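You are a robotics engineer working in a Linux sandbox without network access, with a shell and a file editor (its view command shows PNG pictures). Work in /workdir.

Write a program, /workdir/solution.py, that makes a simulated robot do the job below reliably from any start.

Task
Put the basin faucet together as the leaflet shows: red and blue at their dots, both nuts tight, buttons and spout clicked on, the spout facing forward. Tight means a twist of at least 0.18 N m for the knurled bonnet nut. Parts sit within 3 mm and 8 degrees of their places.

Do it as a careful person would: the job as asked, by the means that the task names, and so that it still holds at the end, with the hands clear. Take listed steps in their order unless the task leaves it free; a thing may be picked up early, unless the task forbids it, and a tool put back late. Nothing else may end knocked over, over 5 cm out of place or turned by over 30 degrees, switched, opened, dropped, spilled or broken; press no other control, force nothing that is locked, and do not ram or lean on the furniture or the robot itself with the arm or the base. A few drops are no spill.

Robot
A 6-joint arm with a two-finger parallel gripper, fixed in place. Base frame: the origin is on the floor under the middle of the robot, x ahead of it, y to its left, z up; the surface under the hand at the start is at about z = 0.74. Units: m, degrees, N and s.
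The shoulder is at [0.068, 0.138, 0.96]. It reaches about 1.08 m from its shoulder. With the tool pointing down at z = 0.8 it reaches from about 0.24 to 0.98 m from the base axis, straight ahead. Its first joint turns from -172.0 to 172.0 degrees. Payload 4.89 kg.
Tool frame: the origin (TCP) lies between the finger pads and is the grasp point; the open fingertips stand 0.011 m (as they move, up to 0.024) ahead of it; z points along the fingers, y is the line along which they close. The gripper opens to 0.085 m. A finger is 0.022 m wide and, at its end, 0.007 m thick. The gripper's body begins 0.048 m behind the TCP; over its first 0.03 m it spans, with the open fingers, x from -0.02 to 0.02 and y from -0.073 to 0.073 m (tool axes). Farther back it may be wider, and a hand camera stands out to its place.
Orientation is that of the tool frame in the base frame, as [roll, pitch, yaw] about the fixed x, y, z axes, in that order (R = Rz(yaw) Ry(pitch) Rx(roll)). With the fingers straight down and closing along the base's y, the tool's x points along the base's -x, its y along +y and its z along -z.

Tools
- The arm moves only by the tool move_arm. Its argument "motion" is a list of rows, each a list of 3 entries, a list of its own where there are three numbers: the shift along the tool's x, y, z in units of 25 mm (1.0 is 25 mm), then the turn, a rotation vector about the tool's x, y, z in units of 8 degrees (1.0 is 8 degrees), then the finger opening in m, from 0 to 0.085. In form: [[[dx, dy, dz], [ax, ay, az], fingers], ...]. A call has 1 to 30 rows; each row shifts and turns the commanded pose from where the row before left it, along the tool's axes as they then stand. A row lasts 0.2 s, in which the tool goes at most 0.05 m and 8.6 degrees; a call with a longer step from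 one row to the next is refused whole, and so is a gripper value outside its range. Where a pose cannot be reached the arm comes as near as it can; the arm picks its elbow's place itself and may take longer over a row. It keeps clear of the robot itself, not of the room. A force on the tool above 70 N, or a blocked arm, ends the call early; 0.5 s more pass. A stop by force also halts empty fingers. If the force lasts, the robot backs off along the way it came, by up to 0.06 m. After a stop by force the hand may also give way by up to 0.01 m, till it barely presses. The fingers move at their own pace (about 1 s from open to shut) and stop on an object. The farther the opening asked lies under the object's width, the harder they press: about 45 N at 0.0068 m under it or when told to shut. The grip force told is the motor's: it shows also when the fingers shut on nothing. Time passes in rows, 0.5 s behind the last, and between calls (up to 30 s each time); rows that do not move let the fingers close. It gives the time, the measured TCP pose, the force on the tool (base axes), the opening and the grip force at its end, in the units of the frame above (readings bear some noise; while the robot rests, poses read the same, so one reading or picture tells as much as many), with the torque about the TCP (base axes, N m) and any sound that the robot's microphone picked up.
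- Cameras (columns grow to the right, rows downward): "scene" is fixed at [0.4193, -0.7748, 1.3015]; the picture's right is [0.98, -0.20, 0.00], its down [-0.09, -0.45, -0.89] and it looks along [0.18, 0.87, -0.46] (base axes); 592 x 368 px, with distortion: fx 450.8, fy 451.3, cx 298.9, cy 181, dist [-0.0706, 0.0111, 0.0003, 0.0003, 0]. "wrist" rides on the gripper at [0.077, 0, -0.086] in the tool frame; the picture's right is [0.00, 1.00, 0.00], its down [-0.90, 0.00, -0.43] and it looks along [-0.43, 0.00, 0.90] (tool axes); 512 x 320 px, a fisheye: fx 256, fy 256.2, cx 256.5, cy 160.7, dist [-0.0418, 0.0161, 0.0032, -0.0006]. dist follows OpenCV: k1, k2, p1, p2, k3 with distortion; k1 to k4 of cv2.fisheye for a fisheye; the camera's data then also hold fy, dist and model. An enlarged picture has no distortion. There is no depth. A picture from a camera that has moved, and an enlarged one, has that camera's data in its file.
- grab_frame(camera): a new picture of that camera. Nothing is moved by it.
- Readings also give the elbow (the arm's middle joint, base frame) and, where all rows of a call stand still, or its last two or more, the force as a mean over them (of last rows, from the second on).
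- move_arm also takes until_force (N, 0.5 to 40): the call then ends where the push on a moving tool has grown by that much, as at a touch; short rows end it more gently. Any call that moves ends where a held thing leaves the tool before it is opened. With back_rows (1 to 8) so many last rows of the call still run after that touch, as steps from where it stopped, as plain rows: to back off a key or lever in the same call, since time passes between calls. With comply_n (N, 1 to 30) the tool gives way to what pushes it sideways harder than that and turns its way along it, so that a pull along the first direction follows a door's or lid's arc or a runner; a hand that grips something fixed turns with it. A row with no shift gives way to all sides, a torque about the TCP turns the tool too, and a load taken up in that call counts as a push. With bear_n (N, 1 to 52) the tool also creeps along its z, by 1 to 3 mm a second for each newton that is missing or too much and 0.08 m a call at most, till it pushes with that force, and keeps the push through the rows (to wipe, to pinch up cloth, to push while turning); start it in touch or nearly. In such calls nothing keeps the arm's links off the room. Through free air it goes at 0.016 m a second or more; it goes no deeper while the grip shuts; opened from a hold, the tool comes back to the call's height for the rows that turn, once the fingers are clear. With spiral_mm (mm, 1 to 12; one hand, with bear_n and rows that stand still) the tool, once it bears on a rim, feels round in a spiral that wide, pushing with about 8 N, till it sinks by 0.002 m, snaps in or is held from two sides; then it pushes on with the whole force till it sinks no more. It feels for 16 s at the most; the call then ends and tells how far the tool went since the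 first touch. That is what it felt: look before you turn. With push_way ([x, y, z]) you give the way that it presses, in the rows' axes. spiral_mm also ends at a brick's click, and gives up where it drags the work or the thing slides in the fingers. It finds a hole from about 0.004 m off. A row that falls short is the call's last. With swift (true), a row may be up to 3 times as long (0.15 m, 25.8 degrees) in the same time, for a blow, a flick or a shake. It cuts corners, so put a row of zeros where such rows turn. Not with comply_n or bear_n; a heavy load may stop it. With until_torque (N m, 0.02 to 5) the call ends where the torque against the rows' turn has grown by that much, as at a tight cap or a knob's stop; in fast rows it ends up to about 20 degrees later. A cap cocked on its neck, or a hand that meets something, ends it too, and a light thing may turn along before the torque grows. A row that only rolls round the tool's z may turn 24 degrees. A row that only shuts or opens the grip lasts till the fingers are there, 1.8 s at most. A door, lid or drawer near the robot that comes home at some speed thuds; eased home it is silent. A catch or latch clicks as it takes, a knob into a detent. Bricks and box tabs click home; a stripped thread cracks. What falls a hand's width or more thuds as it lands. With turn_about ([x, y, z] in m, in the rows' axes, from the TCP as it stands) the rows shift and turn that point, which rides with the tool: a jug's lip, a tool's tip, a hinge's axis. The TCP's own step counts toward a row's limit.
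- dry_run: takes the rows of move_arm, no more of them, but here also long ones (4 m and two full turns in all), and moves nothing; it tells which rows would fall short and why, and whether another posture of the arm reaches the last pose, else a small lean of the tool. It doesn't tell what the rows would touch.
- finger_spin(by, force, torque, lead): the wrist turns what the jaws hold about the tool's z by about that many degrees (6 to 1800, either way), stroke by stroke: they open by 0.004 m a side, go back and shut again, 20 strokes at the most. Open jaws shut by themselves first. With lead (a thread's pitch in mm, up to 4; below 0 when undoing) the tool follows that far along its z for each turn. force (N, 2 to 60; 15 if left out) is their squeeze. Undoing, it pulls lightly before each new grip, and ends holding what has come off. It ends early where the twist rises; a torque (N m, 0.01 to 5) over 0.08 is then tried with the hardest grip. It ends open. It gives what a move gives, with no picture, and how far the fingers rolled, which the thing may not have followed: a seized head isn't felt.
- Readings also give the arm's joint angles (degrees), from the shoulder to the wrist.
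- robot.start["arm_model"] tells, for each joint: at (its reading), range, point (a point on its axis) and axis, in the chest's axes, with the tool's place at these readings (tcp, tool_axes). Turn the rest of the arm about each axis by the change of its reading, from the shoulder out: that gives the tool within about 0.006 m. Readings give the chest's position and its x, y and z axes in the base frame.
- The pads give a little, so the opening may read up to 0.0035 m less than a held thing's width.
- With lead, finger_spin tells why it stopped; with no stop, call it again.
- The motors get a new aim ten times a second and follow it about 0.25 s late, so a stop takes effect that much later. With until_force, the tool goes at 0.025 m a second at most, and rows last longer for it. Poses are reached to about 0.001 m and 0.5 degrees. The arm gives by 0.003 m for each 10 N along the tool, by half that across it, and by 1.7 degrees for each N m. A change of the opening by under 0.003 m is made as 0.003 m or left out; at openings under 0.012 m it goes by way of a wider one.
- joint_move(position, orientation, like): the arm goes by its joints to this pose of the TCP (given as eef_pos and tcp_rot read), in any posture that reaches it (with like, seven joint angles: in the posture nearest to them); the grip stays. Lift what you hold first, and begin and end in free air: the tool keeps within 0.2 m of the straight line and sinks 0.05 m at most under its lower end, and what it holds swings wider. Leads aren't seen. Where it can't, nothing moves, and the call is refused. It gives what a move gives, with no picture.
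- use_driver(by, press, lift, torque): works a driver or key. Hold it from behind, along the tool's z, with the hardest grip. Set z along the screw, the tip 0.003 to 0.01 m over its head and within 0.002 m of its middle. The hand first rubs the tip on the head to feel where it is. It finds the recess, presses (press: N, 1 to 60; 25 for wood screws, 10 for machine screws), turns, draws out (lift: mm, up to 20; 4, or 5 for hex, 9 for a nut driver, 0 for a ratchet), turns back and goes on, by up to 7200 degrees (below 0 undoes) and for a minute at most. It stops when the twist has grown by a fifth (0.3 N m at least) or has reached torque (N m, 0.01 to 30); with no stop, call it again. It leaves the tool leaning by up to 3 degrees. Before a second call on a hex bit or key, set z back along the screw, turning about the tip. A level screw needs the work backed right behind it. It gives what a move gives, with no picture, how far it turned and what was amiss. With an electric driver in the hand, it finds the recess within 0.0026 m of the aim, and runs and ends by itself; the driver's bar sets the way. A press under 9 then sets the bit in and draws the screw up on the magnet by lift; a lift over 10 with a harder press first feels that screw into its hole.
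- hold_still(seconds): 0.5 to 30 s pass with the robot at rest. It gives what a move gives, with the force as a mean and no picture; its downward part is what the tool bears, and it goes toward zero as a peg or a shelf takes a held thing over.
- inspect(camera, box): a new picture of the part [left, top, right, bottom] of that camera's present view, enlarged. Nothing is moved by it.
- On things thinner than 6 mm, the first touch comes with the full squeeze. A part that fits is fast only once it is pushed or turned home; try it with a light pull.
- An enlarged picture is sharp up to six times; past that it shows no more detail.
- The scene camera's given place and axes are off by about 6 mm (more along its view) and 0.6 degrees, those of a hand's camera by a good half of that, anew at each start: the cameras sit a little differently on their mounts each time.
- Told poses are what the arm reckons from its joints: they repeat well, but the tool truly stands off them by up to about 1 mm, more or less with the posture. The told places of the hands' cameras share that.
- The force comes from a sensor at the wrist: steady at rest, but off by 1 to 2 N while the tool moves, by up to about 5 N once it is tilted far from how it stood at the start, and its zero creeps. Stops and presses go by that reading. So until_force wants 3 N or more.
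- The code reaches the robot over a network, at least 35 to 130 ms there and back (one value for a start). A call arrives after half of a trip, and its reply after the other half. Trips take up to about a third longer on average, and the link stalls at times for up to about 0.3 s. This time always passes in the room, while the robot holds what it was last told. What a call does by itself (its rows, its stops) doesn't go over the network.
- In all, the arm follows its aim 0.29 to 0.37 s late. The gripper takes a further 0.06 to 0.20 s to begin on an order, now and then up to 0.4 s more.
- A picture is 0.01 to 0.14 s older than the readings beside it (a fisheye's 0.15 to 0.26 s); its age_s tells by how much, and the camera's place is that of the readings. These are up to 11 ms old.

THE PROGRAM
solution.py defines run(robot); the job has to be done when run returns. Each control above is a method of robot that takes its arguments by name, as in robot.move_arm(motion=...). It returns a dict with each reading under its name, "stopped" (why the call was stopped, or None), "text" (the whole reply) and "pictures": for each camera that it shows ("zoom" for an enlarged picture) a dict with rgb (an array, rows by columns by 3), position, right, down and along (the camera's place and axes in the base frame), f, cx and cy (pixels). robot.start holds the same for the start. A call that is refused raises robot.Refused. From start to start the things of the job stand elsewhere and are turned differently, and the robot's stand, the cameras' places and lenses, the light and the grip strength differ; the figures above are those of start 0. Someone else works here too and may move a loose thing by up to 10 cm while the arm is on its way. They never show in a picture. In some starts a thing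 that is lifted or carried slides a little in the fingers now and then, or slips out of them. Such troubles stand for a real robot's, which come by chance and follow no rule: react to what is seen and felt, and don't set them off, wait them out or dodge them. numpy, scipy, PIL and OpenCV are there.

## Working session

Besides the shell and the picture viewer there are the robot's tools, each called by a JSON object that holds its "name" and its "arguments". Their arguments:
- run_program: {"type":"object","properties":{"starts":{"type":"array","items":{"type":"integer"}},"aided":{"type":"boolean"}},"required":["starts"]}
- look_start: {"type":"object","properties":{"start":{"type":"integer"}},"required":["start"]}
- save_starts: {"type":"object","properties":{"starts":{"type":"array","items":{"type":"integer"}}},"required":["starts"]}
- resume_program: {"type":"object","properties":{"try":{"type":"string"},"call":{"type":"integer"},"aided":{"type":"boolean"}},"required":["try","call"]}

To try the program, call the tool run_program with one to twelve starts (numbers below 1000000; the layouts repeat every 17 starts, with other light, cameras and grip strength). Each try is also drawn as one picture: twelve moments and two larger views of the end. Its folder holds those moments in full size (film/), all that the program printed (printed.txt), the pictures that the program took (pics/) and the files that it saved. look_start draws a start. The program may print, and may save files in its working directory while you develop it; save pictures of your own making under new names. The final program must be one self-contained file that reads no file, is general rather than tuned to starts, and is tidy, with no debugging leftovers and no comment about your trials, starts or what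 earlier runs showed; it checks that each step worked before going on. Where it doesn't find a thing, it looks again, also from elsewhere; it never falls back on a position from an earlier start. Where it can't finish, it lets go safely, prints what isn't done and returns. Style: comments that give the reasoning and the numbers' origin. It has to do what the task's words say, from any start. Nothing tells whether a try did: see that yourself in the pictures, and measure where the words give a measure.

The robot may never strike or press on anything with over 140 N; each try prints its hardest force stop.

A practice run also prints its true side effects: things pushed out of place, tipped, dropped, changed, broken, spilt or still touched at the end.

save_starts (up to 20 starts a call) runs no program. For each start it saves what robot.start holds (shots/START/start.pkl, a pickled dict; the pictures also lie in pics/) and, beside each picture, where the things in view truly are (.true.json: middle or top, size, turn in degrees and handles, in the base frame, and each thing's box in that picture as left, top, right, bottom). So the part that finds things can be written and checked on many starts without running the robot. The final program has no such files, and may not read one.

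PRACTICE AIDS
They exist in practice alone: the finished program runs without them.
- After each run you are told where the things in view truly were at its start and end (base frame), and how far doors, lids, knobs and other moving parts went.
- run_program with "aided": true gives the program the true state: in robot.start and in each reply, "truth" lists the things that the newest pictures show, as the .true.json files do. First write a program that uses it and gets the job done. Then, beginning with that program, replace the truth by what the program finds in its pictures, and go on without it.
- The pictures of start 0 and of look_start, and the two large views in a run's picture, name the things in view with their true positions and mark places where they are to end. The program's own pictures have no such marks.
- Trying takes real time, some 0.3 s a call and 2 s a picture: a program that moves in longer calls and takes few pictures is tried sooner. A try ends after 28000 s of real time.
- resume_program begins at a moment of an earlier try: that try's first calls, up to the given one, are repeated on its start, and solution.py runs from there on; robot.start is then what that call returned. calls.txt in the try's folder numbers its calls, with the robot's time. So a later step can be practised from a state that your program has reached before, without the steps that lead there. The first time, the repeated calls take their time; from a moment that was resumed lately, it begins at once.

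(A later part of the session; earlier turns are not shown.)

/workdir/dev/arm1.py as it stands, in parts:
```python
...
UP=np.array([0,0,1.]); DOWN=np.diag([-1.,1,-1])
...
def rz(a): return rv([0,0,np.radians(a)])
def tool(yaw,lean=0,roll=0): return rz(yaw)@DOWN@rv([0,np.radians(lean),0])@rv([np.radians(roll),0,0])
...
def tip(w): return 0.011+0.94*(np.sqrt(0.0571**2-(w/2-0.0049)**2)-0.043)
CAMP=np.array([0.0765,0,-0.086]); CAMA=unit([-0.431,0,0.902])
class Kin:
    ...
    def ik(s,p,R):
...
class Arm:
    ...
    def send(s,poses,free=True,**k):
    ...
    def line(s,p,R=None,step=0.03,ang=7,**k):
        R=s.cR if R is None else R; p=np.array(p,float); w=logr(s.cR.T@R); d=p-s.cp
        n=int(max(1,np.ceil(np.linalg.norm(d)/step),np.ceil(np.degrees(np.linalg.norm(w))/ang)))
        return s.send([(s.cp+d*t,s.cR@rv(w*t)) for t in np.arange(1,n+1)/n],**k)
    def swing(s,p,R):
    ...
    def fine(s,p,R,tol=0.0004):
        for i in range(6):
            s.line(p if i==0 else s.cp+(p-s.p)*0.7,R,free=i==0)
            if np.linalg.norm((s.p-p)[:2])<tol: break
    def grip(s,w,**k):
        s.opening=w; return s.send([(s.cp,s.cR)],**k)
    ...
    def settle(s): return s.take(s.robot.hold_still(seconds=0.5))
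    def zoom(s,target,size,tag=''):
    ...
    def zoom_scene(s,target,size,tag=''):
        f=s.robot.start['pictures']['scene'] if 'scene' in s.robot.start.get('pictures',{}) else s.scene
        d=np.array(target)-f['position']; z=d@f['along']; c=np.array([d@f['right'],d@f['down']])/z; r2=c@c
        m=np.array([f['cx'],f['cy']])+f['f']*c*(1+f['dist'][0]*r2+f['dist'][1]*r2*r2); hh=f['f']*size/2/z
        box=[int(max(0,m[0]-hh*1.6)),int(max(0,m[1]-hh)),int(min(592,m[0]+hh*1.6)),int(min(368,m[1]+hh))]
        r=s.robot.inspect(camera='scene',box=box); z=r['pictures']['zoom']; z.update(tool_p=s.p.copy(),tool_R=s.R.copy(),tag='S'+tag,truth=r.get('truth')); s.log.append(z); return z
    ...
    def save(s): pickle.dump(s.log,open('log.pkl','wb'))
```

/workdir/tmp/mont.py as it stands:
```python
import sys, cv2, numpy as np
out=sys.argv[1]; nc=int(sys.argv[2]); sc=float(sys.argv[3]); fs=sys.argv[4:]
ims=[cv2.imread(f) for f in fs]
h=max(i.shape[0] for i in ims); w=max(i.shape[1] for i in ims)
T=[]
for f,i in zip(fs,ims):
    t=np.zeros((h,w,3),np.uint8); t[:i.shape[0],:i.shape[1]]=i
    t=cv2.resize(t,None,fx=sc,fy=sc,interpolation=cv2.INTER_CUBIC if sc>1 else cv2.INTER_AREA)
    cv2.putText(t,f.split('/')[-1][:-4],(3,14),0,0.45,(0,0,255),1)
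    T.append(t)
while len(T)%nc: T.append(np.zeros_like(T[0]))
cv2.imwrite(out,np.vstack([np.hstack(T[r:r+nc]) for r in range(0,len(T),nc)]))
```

{"name": "run_program", "arguments": {"starts": [41], "aided": true}}

```text
start 41: the program ran to its end; ended at 41 s after 55 calls; force stops 0; side effects: none; picture: runs/015_start41/film.png
truly, at the start (base frame, m): red valve cartridge middle [0.831, 0.28, 0.77], turned 151.0 degrees; chrome valve cover middle [0.167, 0.562, 0.76], turned 113.0 degrees; cross handle middle [0.395, 0.731, 0.748], turned -45.0 degrees; blue valve cartridge middle [0.413, 0.584, 0.77], turned -140.0 degrees; chrome valve cover middle [0.809, 0.16, 0.76], turned 43.0 degrees; cross handle middle [0.732, 0.469, 0.748], turned -40.0 degrees; black spout seal middle [0.881, 0.327, 0.744], turned 98.0 degrees; drain lift rod middle [0.506, 0.62, 0.793], turned -17.0 degrees; knurled bonnet nut middle [0.385, 0.523, 0.748], turned 30.0 degrees; red index button middle [0.463, 0.532, 0.746], turned 126.0 degrees; knurled bonnet nut middle [0.942, 0.391, 0.748], turned 57.0 degrees; blue index button middle [0.829, 0.394, 0.746], turned -141.0 degrees; faucet spout middle [0.66, 0.55, 0.753], turned -44.0 degrees
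truly, at the end (base frame, m): red valve cartridge middle [0.831, 0.28, 0.77], turned 151.0 degrees; chrome valve cover middle [0.167, 0.562, 0.76], turned 113.0 degrees; cross handle middle [0.395, 0.731, 0.748], turned -45.0 degrees; blue valve cartridge middle [0.413, 0.584, 0.77], turned -140.0 degrees; chrome valve cover middle [0.809, 0.16, 0.76], turned 43.0 degrees; cross handle middle [0.732, 0.469, 0.748], turned -40.0 degrees; black spout seal middle [0.492, 0.396, 0.744], turned 55.0 degrees; drain lift rod middle [0.506, 0.62, 0.793], turned -17.0 degrees; knurled bonnet nut middle [0.385, 0.523, 0.748], turned 30.0 degrees; red index button middle [0.463, 0.532, 0.746], turned 126.0 degrees; knurled bonnet nut middle [0.942, 0.391, 0.748], turned 57.0 degrees; blue index button middle [0.829, 0.394, 0.746], turned -141.0 degrees; faucet spout middle [0.66, 0.55, 0.753], turned -44.0 degrees; spout rest middle [0.586, 0.596, 0.768], turned -17.0 degrees; leaflet middle [1.004, 0.584, 0.873], turned -35.0 degrees
grip 0.029 z 0.0249 F [0.0, -0.4, -0.1] w 0.0295 1.4  
grip 0.026 z 0.0251 F [-0.2, -0.5, 0.2] w 0.0259 1.9  
grip 0.023 z 0.0252 F [-0.2, -0.4, 0.2] w 0.0235 2.9  
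grip 0.02 z 0.0248 F [0.2, -0.4, 1.2] w 0.0209 4.6  
up z 0.0593 F [-0.1, -0.3, -0.7] w 0.0209 4.6  
[('black spout ', [0.882, 0.326, 0.779], [0.031, 0.031, 0.008], 95.0, 0)]
regrip z 0.0257 F [-0.4, 0.0, 1.6] w 0.0245 2.3  
up z 0.1305 F [-0.8, 0.2, -0.2] w 0.0245 1.9  
[('black spout ', [0.882, 0.326, 0.849], [0.031, 0.031, 0.008], 95.0, 0)]
over z 0.1301 F [0.6, -0.1, 1.1] w 0.0245 1.4  
down 0.061 z 0.084 F [-1.2, 0.5, 2.8] w 0.0245 2.6  
down 0.058 z 0.0816 F [-0.7, 0.2, 1.4] w 0.024 1.5  
[('black spout ', [0.626, 0.394, 0.803], [0.031, 0.031, 0.008], 133.0, 2)]
down 0.055 z 0.0792 F [-0.2, 0.2, 1.3] w 0.0252 4.6 stopped in row 1: the held thing left the tool; the commanded pose is  
down 0.052 z 0.0753 F [1.0, -0.2, 0.7] w 0.0245 0.9  
[('black spout ', [0.626, 0.394, 0.803], [0.031, 0.031, 0.008], 133.0, 7)]
down 0.048 z 0.0722 F [-2.0, -0.5, 3.8] w 0.0245 3.4  
down 0.044 z 0.07 F [-0.5, -0.3, 1.0] w 0.0245 1.2 stopped in row 1: the held thing left the tool; the commanded pose is  
[('black spout ', [0.625, 0.392, 0.804], [0.031, 0.031, 0.008], 134.0, 13)]
down 0.04 z 0.0641 F [0.6, -0.2, 1.1] w 0.0247 2.0  
down 0.037 z 0.0609 F [0.8, -1.7, 1.3] w 0.0247 3.5  
down 0.0355 z 0.0592 F [-0.1, 0.5, 3.0] w 0.0245 2.3  
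[('black spout ', [0.624, 0.391, 0.802], [0.031, 0.031, 0.008], 134.0, 22)]
open z 0.0581 F [-0.3, 0.5, 0.6] w 0.0401 0.0  
[('black spout ', [0.492, 0.396, 0.744], [0.031, 0.031, 0.008], 55.0, 0)]
```

```bash
cd /workdir; python3 tmp/mont.py tmp/m.png 5 0.7 runs/015_start41/pics/*zoom.png; ls runs/015_start41/pics/*zoom.png | wc -l
```

```text
20
```

View /workdir/tmp/m.png

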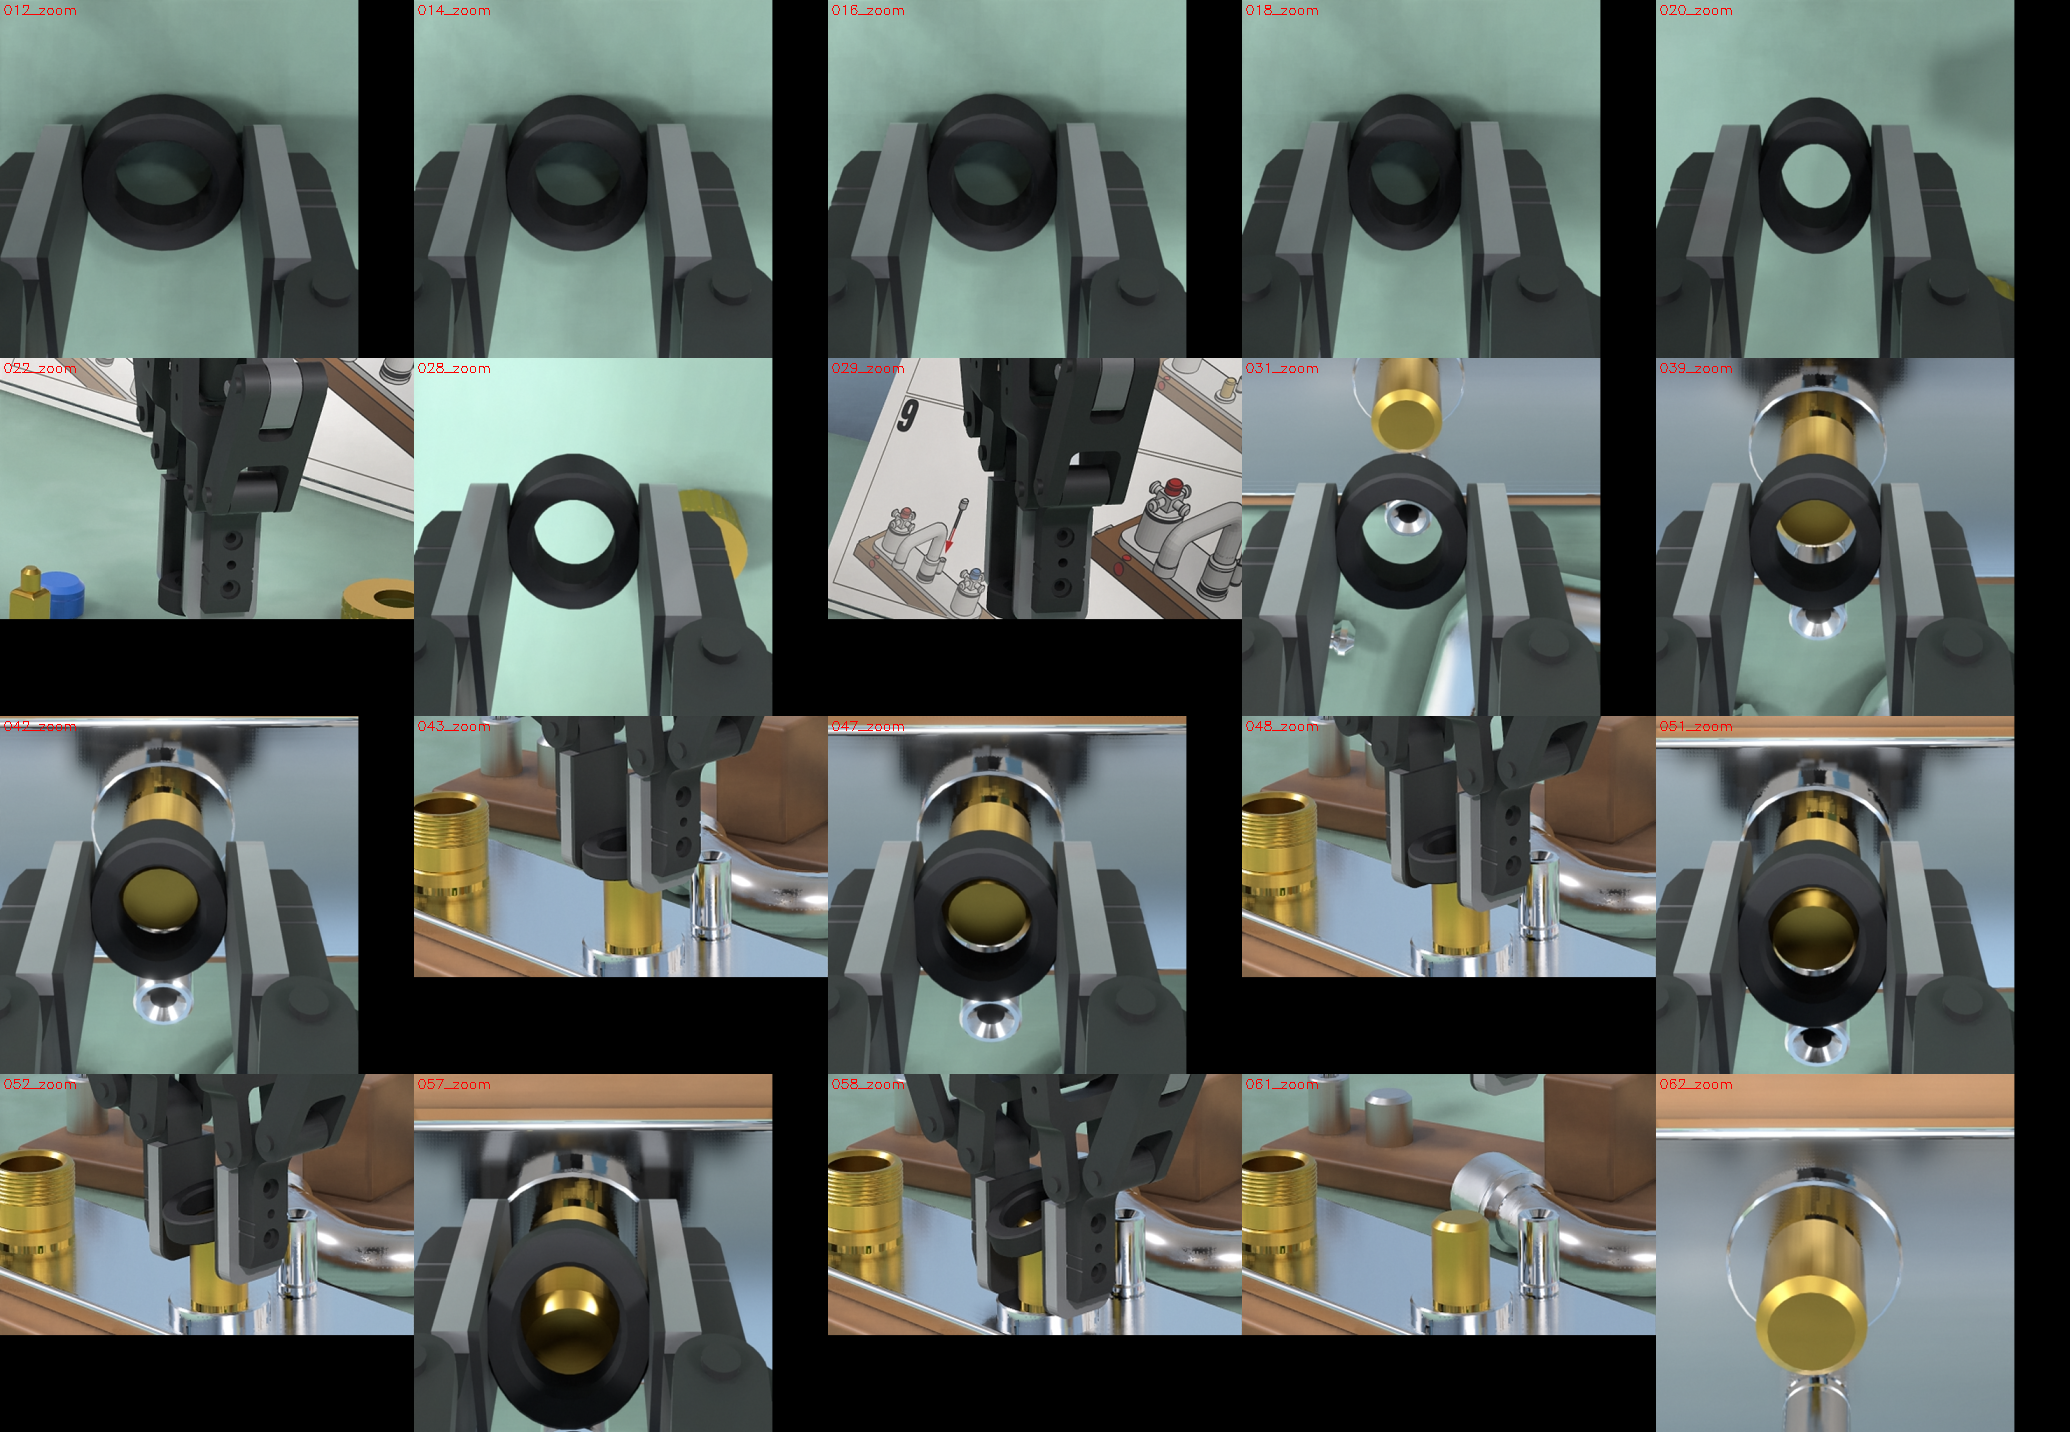

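```bash
cd /workdir; sed -n 28,42p runs/015_start41/calls.txt | cut -c1-150; cat > solution.py <<'E'
import sys; sys.path.insert(0,'/workdir/dev')
from arm1 import *
def run(robot):
    robot.start.setdefault('arm_model',pickle.load(open('/workdir/shots/7/start.pkl','rb'))['arm_model'])
    robot.start['pictures']={}
    a=Arm(robot); Z=0.74; a.scene=robot.grab_frame(camera='scene')['pictures']['scene']; a.opening=0.024
    POST=np.array([0.6265,0.3949]); by=-31.6+90
    P=lambda xy,z: np.array([xy[0],xy[1],Z+z])
    def say(t):
        r=a.last; print(t,'z',round(a.p[2]-Z,4),'F',r['ft_force'],'w',r['grip_width'],r['finger_force'],(r['stopped'] or '')[:70],r.get('heard',''))
    def tr(c,n): r=a.zoom_scene(c,0.08,'sp');  print([(t['name'][:12],t['centre'],t['size'],t['yaw'],t['tilt']) for t in r['truth'] if n in t['name']])
    def look(): a.settle(); a.zoom(a.p+a.R[:,2]*0.02,0.06); tr(P(POST,0.05),'seal')
    a.fine(P(POST,0.059+tip(0.026)+0.001),tool(by)); say('top'); look()
    a.grip(0.0275); say('o1'); look()
    a.line(a.cp-UP*0.0015,free=False); a.grip(0.0305); say('o2'); look()
    a.line(a.cp-UP*0.003,free=False); a.grip(0.034); say('o3'); look()
    a.line(P(POST,0.062+tip(0.022))); a.grip(0.0215); say('o4'); look()
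    a.line(P(POST,0.040+tip(0.0215)),until_force=5); say('push'); look()
    a.grip(0.04); say('open'); a.line(P(POST,0.13)); tr(P(POST,0.05),'seal'); a.zoom(P(POST,0.04),0.06)
    a.save()
E
```

```text
28 25.4 s move_arm
29 26.3 s move_arm
30 27.2 s move_arm
31 28.1 s move_arm
32 29.0 s move_arm
33 29.9 s move_arm
34 29.9 s inspect
35 30.9 s move_arm
36 31.8 s move_arm
37 31.9 s inspect
38 31.9 s inspect
39 32.6 s move_arm
40 33.5 s move_arm
41 33.6 s inspect
42 33.7 s inspect
```

{"name": "resume_program", "arguments": {"try": "015_start41", "call": 30, "aided": true}}

```text
start 41: the program ran to its end; ended at 50 s after 35 calls; force stops 0; side effects: none; picture: runs/016_start41/film.png
truly, at the start (base frame, m): red valve cartridge middle [0.831, 0.28, 0.77], turned 151.0 degrees; chrome valve cover middle [0.167, 0.562, 0.76], turned 113.0 degrees; cross handle middle [0.395, 0.731, 0.748], turned -45.0 degrees; blue valve cartridge middle [0.413, 0.584, 0.77], turned -140.0 degrees; chrome valve cover middle [0.809, 0.16, 0.76], turned 43.0 degrees; cross handle middle [0.732, 0.469, 0.748], turned -40.0 degrees; black spout seal middle [0.881, 0.327, 0.744], turned 98.0 degrees; drain lift rod middle [0.506, 0.62, 0.793], turned -17.0 degrees; knurled bonnet nut middle [0.385, 0.523, 0.748], turned 30.0 degrees; red index button middle [0.463, 0.532, 0.746], turned 126.0 degrees; knurled bonnet nut middle [0.942, 0.391, 0.748], turned 57.0 degrees; blue index button middle [0.829, 0.394, 0.746], turned -141.0 degrees; faucet spout middle [0.66, 0.55, 0.753], turned -44.0 degrees
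truly, at the end (base frame, m): red valve cartridge middle [0.831, 0.28, 0.77], turned 151.0 degrees; chrome valve cover middle [0.167, 0.562, 0.76], turned 113.0 degrees; cross handle middle [0.395, 0.731, 0.748], turned -45.0 degrees; blue valve cartridge middle [0.413, 0.584, 0.77], turned -140.0 degrees; chrome valve cover middle [0.809, 0.16, 0.76], turned 43.0 degrees; cross handle middle [0.732, 0.469, 0.748], turned -40.0 degrees; black spout seal middle [0.626, 0.394, 0.8], turned 135.0 degrees; drain lift rod middle [0.506, 0.62, 0.793], turned -17.0 degrees; knurled bonnet nut middle [0.385, 0.523, 0.748], turned 30.0 degrees; red index button middle [0.463, 0.532, 0.746], turned 126.0 degrees; knurled bonnet nut middle [0.942, 0.391, 0.748], turned 57.0 degrees; blue index button middle [0.829, 0.394, 0.746], turned -141.0 degrees; faucet spout middle [0.66, 0.55, 0.753], turned -44.0 degrees; spout rest middle [0.586, 0.596, 0.768], turned -17.0 degrees; leaflet middle [1.004, 0.584, 0.873], turned -35.0 degrees
top z 0.0842 F [-0.4, -0.1, 0.2] w 0.0245 1.7  
[('black spout ', [0.626, 0.394, 0.805], [0.031, 0.031, 0.008], 133.0, 1)]
o1 z 0.0841 F [-0.3, 0.3, 0.5] w 0.03 8.9  
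[('black spout ', [0.626, 0.394, 0.802], [0.031, 0.031, 0.008], 135.0, 15)]
o2 z 0.0837 F [-0.7, 0.0, 3.0] w 0.03 9.8  
[('black spout ', [0.626, 0.394, 0.801], [0.031, 0.031, 0.008], 135.0, 15)]
o3 z 0.0825 F [0.0, 0.0, 0.1] w 0.0336 0.0  
[('black spout ', [0.626, 0.394, 0.8], [0.031, 0.031, 0.008], 135.0, 15)]
o4 z 0.0847 F [-0.2, -0.3, -0.1] w 0.03 32.2  
[('black spout ', [0.626, 0.394, 0.8], [0.031, 0.031, 0.008], 135.0, 16)]
push z 0.0846 F [0.9, 0.4, -0.2] w 0.03 31.9 stopped in row 1: the force on the tool changed by as much as was aske 
[('black spout ', [0.626, 0.394, 0.8], [0.031, 0.031, 0.008], 135.0, 16)]
open z 0.0846 F [0.3, -0.2, -0.2] w 0.0401 0.1  
[('black spout ', [0.626, 0.394, 0.8], [0.031, 0.031, 0.008], 135.0, 16)]
```

```bash
cd /workdir; python3 tmp/mont.py tmp/m.png 4 0.8 runs/016_start41/pics/*zoom.png; ls runs/016_start41/pics/*zoom.png | wc -l
```

```text
14
```

View /workdir/tmp/m.png

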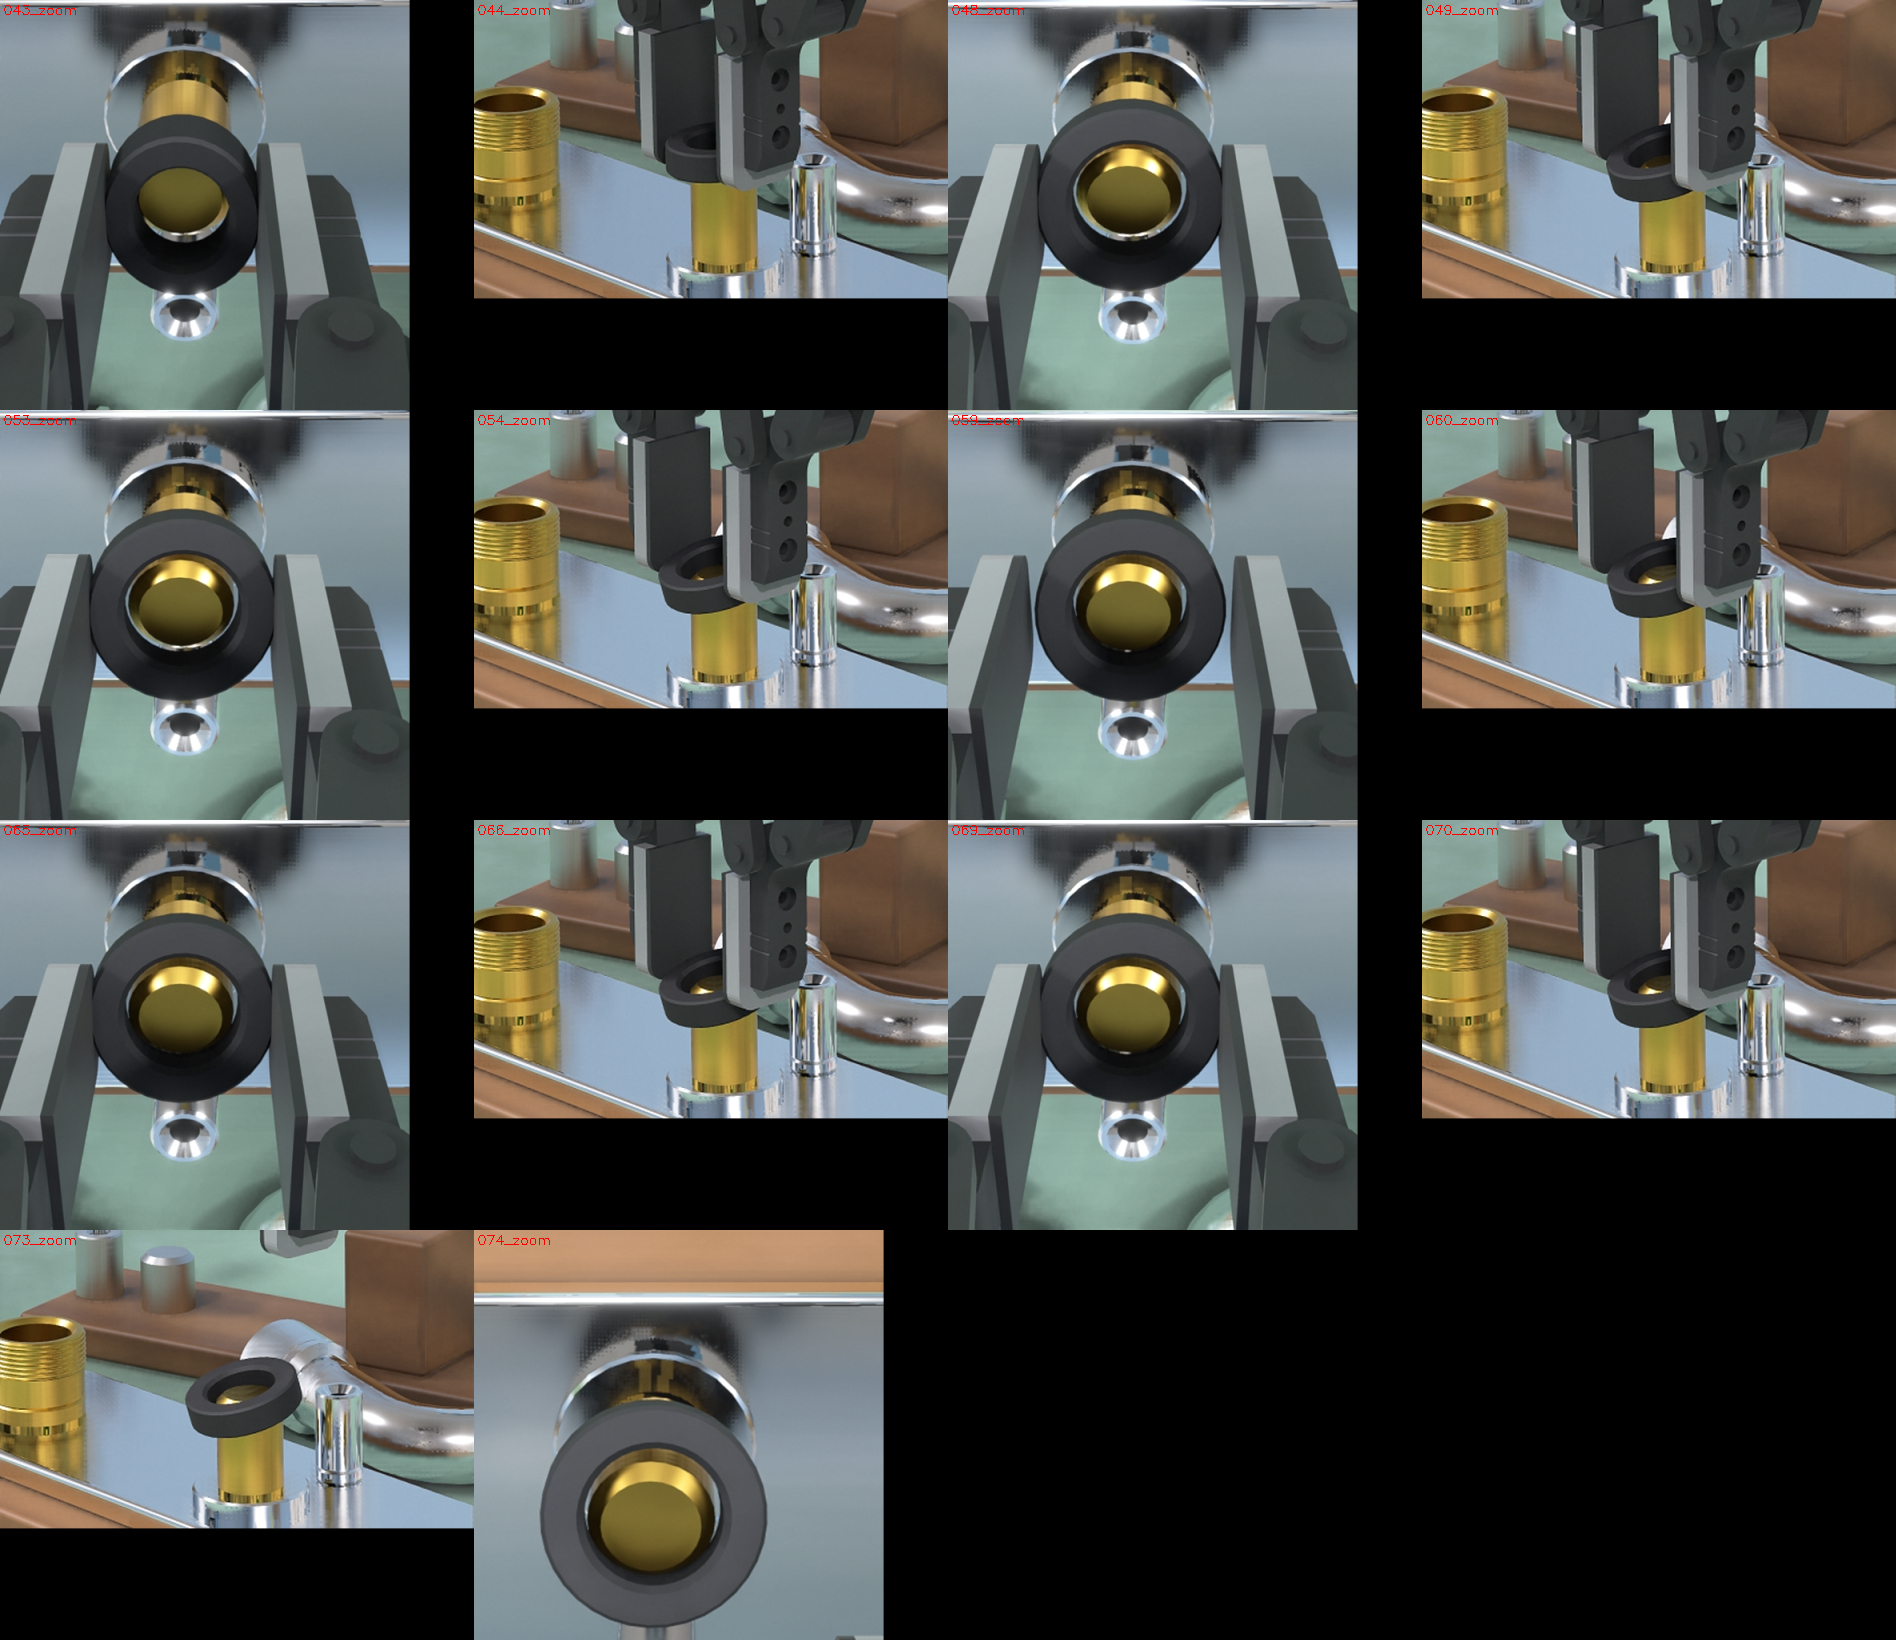

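```bash
cd /workdir; tail -4 runs/016_start41/calls.txt | cut -c1-150; cat > solution.py <<'E'
import sys; sys.path.insert(0,'/workdir/dev')
from arm1 import *
def run(robot):
    robot.start.setdefault('arm_model',pickle.load(open('/workdir/shots/7/start.pkl','rb'))['arm_model'])
    robot.start['pictures']={}
    a=Arm(robot); Z=0.74; a.scene=robot.grab_frame(camera='scene')['pictures']['scene']; a.opening=0.021
    POST=np.array([0.6265,0.3949]); by=-31.6+90
    P=lambda xy,z: np.array([xy[0],xy[1],Z+z])
    def say(t):
        r=a.last; print(t,'z',round(a.p[2]-Z,4),'F',r['ft_force'],'w',r['grip_width'],r['finger_force'],(r['stopped'] or '')[:70],r.get('heard',''))
    def tr(c,n): r=a.zoom_scene(c,0.08,'sp');  print([(t['name'][:12],t['centre'],t['size'],t['yaw'],t['tilt']) for t in r['truth'] if n in t['name']])
    def look(): a.settle(); a.zoom(a.p+a.R[:,2]*0.02,0.06); tr(P(POST,0.05),'seal')
    a.grip(0.021)
    a.fine(P(POST,0.070+tip(0.021)),tool(by)); say('top'); look()
    a.line(P(POST,0.058+tip(0.021)),until_force=8); say('push'); look()
    a.line(P(POST,0.038+tip(0.021)),until_force=8); say('push'); look()
    a.line(P(POST,0.13)); tr(P(POST,0.05),'seal'); a.zoom(P(POST,0.04),0.06)
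    a.save()
E
```

```text
62 48.7 s move_arm
63 49.8 s move_arm
64 49.9 s inspect
65 50.0 s inspect
```

{"name": "resume_program", "arguments": {"try": "016_start41", "call": 64, "aided": true}}

```text
start 41: the program ran to its end; ended at 64 s after 22 calls; force stops 0; side effects: none; picture: runs/017_start41/film.png
truly, at the start (base frame, m): red valve cartridge middle [0.831, 0.28, 0.77], turned 151.0 degrees; chrome valve cover middle [0.167, 0.562, 0.76], turned 113.0 degrees; cross handle middle [0.395, 0.731, 0.748], turned -45.0 degrees; blue valve cartridge middle [0.413, 0.584, 0.77], turned -140.0 degrees; chrome valve cover middle [0.809, 0.16, 0.76], turned 43.0 degrees; cross handle middle [0.732, 0.469, 0.748], turned -40.0 degrees; black spout seal middle [0.881, 0.327, 0.744], turned 98.0 degrees; drain lift rod middle [0.506, 0.62, 0.793], turned -17.0 degrees; knurled bonnet nut middle [0.385, 0.523, 0.748], turned 30.0 degrees; red index button middle [0.463, 0.532, 0.746], turned 126.0 degrees; knurled bonnet nut middle [0.942, 0.391, 0.748], turned 57.0 degrees; blue index button middle [0.829, 0.394, 0.746], turned -141.0 degrees; faucet spout middle [0.66, 0.55, 0.753], turned -44.0 degrees
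truly, at the end (base frame, m): red valve cartridge middle [0.831, 0.28, 0.77], turned 151.0 degrees; chrome valve cover middle [0.167, 0.562, 0.76], turned 113.0 degrees; cross handle middle [0.395, 0.731, 0.748], turned -45.0 degrees; blue valve cartridge middle [0.413, 0.584, 0.77], turned -140.0 degrees; chrome valve cover middle [0.809, 0.16, 0.76], turned 43.0 degrees; cross handle middle [0.732, 0.469, 0.748], turned -40.0 degrees; black spout seal middle [0.626, 0.394, 0.8], turned 135.0 degrees; drain lift rod middle [0.506, 0.62, 0.793], turned -17.0 degrees; knurled bonnet nut middle [0.385, 0.523, 0.748], turned 30.0 degrees; red index button middle [0.463, 0.532, 0.746], turned 126.0 degrees; knurled bonnet nut middle [0.942, 0.391, 0.748], turned 57.0 degrees; blue index button middle [0.829, 0.394, 0.746], turned -141.0 degrees; faucet spout middle [0.66, 0.55, 0.753], turned -44.0 degrees; spout rest middle [0.586, 0.596, 0.768], turned -17.0 degrees; leaflet middle [1.004, 0.584, 0.873], turned -35.0 degrees
top z 0.0934 F [-0.2, -0.1, 0.8] w 0.0211 0.0  
[('black spout ', [0.626, 0.394, 0.8], [0.031, 0.031, 0.008], 135.0, 16)]
push z 0.0902 F [0.0, 0.2, 1.3] w 0.0211 0.4 stopped in row 1: the force on the tool changed by as much as was aske 
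[('black spout ', [0.626, 0.394, 0.8], [0.031, 0.031, 0.008], 135.0, 12)]
push z 0.0901 F [0.1, -0.1, 1.3] w 0.0211 0.0 stopped in row 1: the force on the tool changed by as much as was aske 
[('black spout ', [0.626, 0.394, 0.8], [0.031, 0.031, 0.008], 135.0, 12)]
[('black spout ', [0.626, 0.394, 0.8], [0.031, 0.031, 0.008], 135.0, 12)]
```

```bash
cd /workdir; python3 - <<'E'
s=open('solution.py').read()
i=s.index("    a.line(P(POST,0.058"); j=s.index("    a.line(P(POST,0.13)); tr")
s=s[:i]+"""    a.line(P(POST,0.058+tip(0.021)),until_force=5); say('touch')
    for F in (10,15,22,30,30):
        a.send([(a.cp,a.cR)]*5,bear_n=F); say(f'bear {F}'); look()
"""+s[j:]
open('solution.py','w').write(s)
E
```

```text
(no output)
```

{"name": "resume_program", "arguments": {"try": "016_start41", "call": 64, "aided": true}}

```text
start 41: the program ran to its end; ended at 76 s after 35 calls; force stops 0; side effects: none; picture: runs/018_start41/film.png
truly, at the start (base frame, m): red valve cartridge middle [0.831, 0.28, 0.77], turned 151.0 degrees; chrome valve cover middle [0.167, 0.562, 0.76], turned 113.0 degrees; cross handle middle [0.395, 0.731, 0.748], turned -45.0 degrees; blue valve cartridge middle [0.413, 0.584, 0.77], turned -140.0 degrees; chrome valve cover middle [0.809, 0.16, 0.76], turned 43.0 degrees; cross handle middle [0.732, 0.469, 0.748], turned -40.0 degrees; black spout seal middle [0.881, 0.327, 0.744], turned 98.0 degrees; drain lift rod middle [0.506, 0.62, 0.793], turned -17.0 degrees; knurled bonnet nut middle [0.385, 0.523, 0.748], turned 30.0 degrees; red index button middle [0.463, 0.532, 0.746], turned 126.0 degrees; knurled bonnet nut middle [0.942, 0.391, 0.748], turned 57.0 degrees; blue index button middle [0.829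, 0.394, 0.746], turned -141.0 degrees; faucet spout middle [0.66, 0.55, 0.753], turned -44.0 degrees
truly, at the end (base frame, m): red valve cartridge middle [0.831, 0.28, 0.77], turned 151.0 degrees; chrome valve cover middle [0.167, 0.562, 0.76], turned 113.0 degrees; cross handle middle [0.395, 0.731, 0.748], turned -45.0 degrees; blue valve cartridge middle [0.413, 0.584, 0.77], turned -140.0 degrees; chrome valve cover middle [0.809, 0.16, 0.76], turned 43.0 degrees; cross handle middle [0.732, 0.469, 0.748], turned -40.0 degrees; black spout seal middle [0.627, 0.395, 0.779], turned 134.0 degrees; drain lift rod middle [0.506, 0.62, 0.793], turned -17.0 degrees; knurled bonnet nut middle [0.385, 0.523, 0.748], turned 30.0 degrees; red index button middle [0.463, 0.532, 0.746], turned 126.0 degrees; knurled bonnet nut middle [0.942, 0.391, 0.748], turned 57.0 degrees; blue index button middle [0.829, 0.394, 0.746], turned -141.0 degrees; faucet spout middle [0.66, 0.55, 0.753], turned -44.0 degrees; spout rest middle [0.586, 0.596, 0.768], turned -17.0 degrees; leaflet middle [1.004, 0.584, 0.873], turned -35.0 degrees
top z 0.0934 F [-0.2, -0.1, 0.8] w 0.0211 0.0  
[('black spout ', [0.626, 0.394, 0.8], [0.031, 0.031, 0.008], 135.0, 16)]
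touch z 0.0906 F [-0.4, 0.5, 0.8] w 0.0211 0.1 stopped in row 1: the force on the tool changed by as much as was aske 
bear 10 z 0.0893 F [-1.0, -0.2, 9.6] w 0.0211 0.1  
[('black spout ', [0.627, 0.394, 0.8], [0.031, 0.031, 0.008], 135.0, 11)]
bear 15 z 0.0848 F [1.7, 3.1, 12.0] w 0.0211 0.0  
[('black spout ', [0.627, 0.395, 0.796], [0.031, 0.031, 0.008], 135.0, 1)]
bear 22 z 0.0751 F [2.0, 3.0, 11.7] w 0.0211 0.1  
[('black spout ', [0.627, 0.395, 0.787], [0.031, 0.031, 0.008], 134.0, 1)]
bear 30 z 0.067 F [-2.3, 0.7, 29.5] w 0.0216 2.3  
[('black spout ', [0.627, 0.395, 0.779], [0.031, 0.031, 0.008], 134.0, 0)]
bear 30 z 0.067 F [-2.3, 0.7, 29.7] w 0.0216 1.4  
[('black spout ', [0.627, 0.395, 0.779], [0.031, 0.031, 0.008], 134.0, 0)]
[('black spout ', [0.627, 0.395, 0.779], [0.031, 0.031, 0.008], 134.0, 0)]
```

```bash
cd /workdir
python3 - <<'E'
import pickle,json,numpy as np
np.set_printoptions(precision=2,suppress=True,linewidth=170)
for i in range(17):
    s=pickle.load(open(f'shots/{i}/start.pkl','rb')); c=s['pictures']['scene']
    T={}
    for j in (i,i+17):
      for cam in ('scene','wrist'):
        for t in json.load(open(f'shots/{j}/pics/000_{cam}.true.json'))['things']: T[(t['name'],tuple(t['centre']))]=t
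    P=np.array([t['centre'] for t in T.values() if t['name'] not in('leaflet',)])[:,:2]-[0.06,0]
    hit=(c['position']+c['along']*(0.74-c['position'][2])/c['along'][2])[:2]-[0.06,0]
    az=lambda p:np.degrees(np.arctan2(p[...,1],p[...,0]))
    e=np.array(s['eef_pos'])[:2]-[0.06,0]
    print(i,len(P),'az',az(P).min().round(),az(P).max().round(),'r',np.hypot(*P.T).min().round(2),np.hypot(*P.T).max().round(2),'| hit az',az(hit).round(),'r',np.hypot(*hit).round(2),'| hand az',az(e).round(),np.hypot(*e).round(2),s['eef_pos'][2],'| cam',c['position'], np.hypot(*(c['position'][:2]-[.06,0])).round(2),az(c['position'][:2]-[.06,0]).round())
E
```

```text
0 13 az -20.0 51.0 r 0.58 0.92 | hit az 27.0 r 0.65 | hand az 11.0 0.54 1.1046 | cam [ 0.42 -0.77  1.3 ] 0.85 -65.0
1 13 az 31.0 80.0 r 0.53 1.05 | hit az 37.0 r 1.26 | hand az 98.0 0.61 1.0083 | cam [-0.47  0.31  1.11] 0.62 150.0
2 14 az 20.0 89.0 r 0.44 0.82 | hit az 79.0 r 0.98 | hand az 14.0 0.5 1.014 | cam [ 0.98 -0.32  1.06] 0.97 -19.0
3 14 az 38.0 99.0 r 0.5 1.02 | hit az 76.0 r 0.84 | hand az 108.0 0.53 1.0849 | cam [ 0.93 -0.05  1.25] 0.87 -4.0
4 16 az 25.0 82.0 r 0.56 1.01 | hit az 67.0 r 0.88 | hand az 66.0 0.59 1.0813 | cam [ 1.25 -0.08  1.11] 1.19 -4.0
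5 14 az -1.0 58.0 r 0.52 1.05 | hit az 29.0 r 0.77 | hand az 24.0 0.52 1.1101 | cam [ 1.   -0.49  1.3 ] 1.06 -27.0
6 13 az 50.0 109.0 r 0.46 0.96 | hit az 66.0 r 0.79 | hand az 42.0 0.58 1.0258 | cam [-0.56  0.17  1.2 ] 0.64 165.0
7 14 az 12.0 79.0 r 0.57 0.96 | hit az 52.0 r 0.84 | hand az 56.0 0.52 1.0987 | cam [ 1.14 -0.28  1.22] 1.12 -14.0
8 17 az 38.0 83.0 r 0.4 0.95 | hit az 97.0 r 0.88 | hand az 92.0 0.46 1.0304 | cam [1.13 0.11 1.1 ] 1.08 6.0
9 13 az 51.0 101.0 r 0.55 0.97 | hit az 98.0 r 0.75 | hand az 113.0 0.52 1.0217 | cam [1.16 0.53 1.14] 1.22 26.0
10 14 az 48.0 114.0 r 0.42 1.0 | hit az 105.0 r 0.99 | hand az 98.0 0.53 1.0213 | cam [1.08 0.08 1.1 ] 1.03 5.0
11 15 az 43.0 110.0 r 0.6 0.98 | hit az 61.0 r 0.85 | hand az 118.0 0.49 1.0597 | cam [-0.36 -0.03  1.19] 0.42 -175.0
12 18 az 34.0 91.0 r 0.45 0.95 | hit az 73.0 r 0.68 | hand az 93.0 0.56 1.1081 | cam [1.1  0.04 1.29] 1.04 2.0
13 14 az 21.0 101.0 r 0.4 0.97 | hit az 76.0 r 0.91 | hand az 63.0 0.56 1.0946 | cam [ 0.89 -0.34  1.09] 0.9 -22.0
14 14 az -2.0 58.0 r 0.54 1.0 | hit az 17.0 r 0.89 | hand az 79.0 0.44 1.0563 | cam [-0.27  0.54  1.15] 0.64 122.0
15 13 az 5.0 68.0 r 0.42 0.91 | hit az 40.0 r 0.69 | hand az 27.0 0.41 1.0885 | cam [ 1.24 -0.24  1.31] 1.2 -12.0
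16 18 az 13.0 78.0 r 0.49 0.95 | hit az 55.0 r 0.73 | hand az 86.0 0.55 1.0212 | cam [ 1.21 -0.18  1.19] 1.16 -9.0
```

```bash
cd /workdir; cat > solution.py <<'E'
import sys; sys.path.insert(0,'/workdir/dev')
from arm1 import *
def run(robot):
    a=Arm(robot); Z=0.74; T={}
    def note(r):
        for t in r.get('truth') or []: T[(t['name'],tuple(np.round(t['centre'],2)))]=t
    note(robot.start)
    def shot(cam,box,tag):
        r=robot.inspect(camera=cam,box=box); z=r['pictures']['zoom']; z.update(tool_p=a.p.copy(),tool_R=a.R.copy(),tag=tag,box=box,w=a.last['grip_width']); a.log.append(z); note(r)
    P=np.array([t['centre'][:2] for t in T.values() if t['name']!='leaflet'])-[0.06,0]; az=np.degrees(np.arctan2(P[:,1],P[:,0])); mid=(az.min()+az.max())/2
    a.line([a.p[0],a.p[1],Z+0.34])
    shot('scene',[0,0,592,368],'scene')
    for r,offs in ((0.48,(-36,-18,0,18,36)),(0.72,(36,18,0,-18,-36))):
        for o in offs:
            a.swing(np.array([0.06,0,Z+0.33])+rz(mid+o)@[r,0,0],tool(mid+o)); a.settle(); shot('wrist',[96,0,416,320],'survey')
    c=np.array([t['centre'] for t in T.values() if t['name']=='faucet spout'][0]); c[2]=Z+0.04; az=np.degrees(np.arctan2(c[1],c[0]-0.06))
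    for dy,lean in ((-120,0),(-80,-10),(-40,0),(0,-12),(0,20),(40,0),(80,-10),(120,0)):
        R=tool(az+dy,lean); p=c-R@(CAMP+CAMA*0.30)
        if a.kin.ik(p,R) is None: print('skip',dy); continue
        a.swing(p,R); a.settle(); a.zoom(c,0.24,'spout')
    pickle.dump((a.log,list(T.values())),open('log.pkl','wb'))
E
```

```text
(no output)
```

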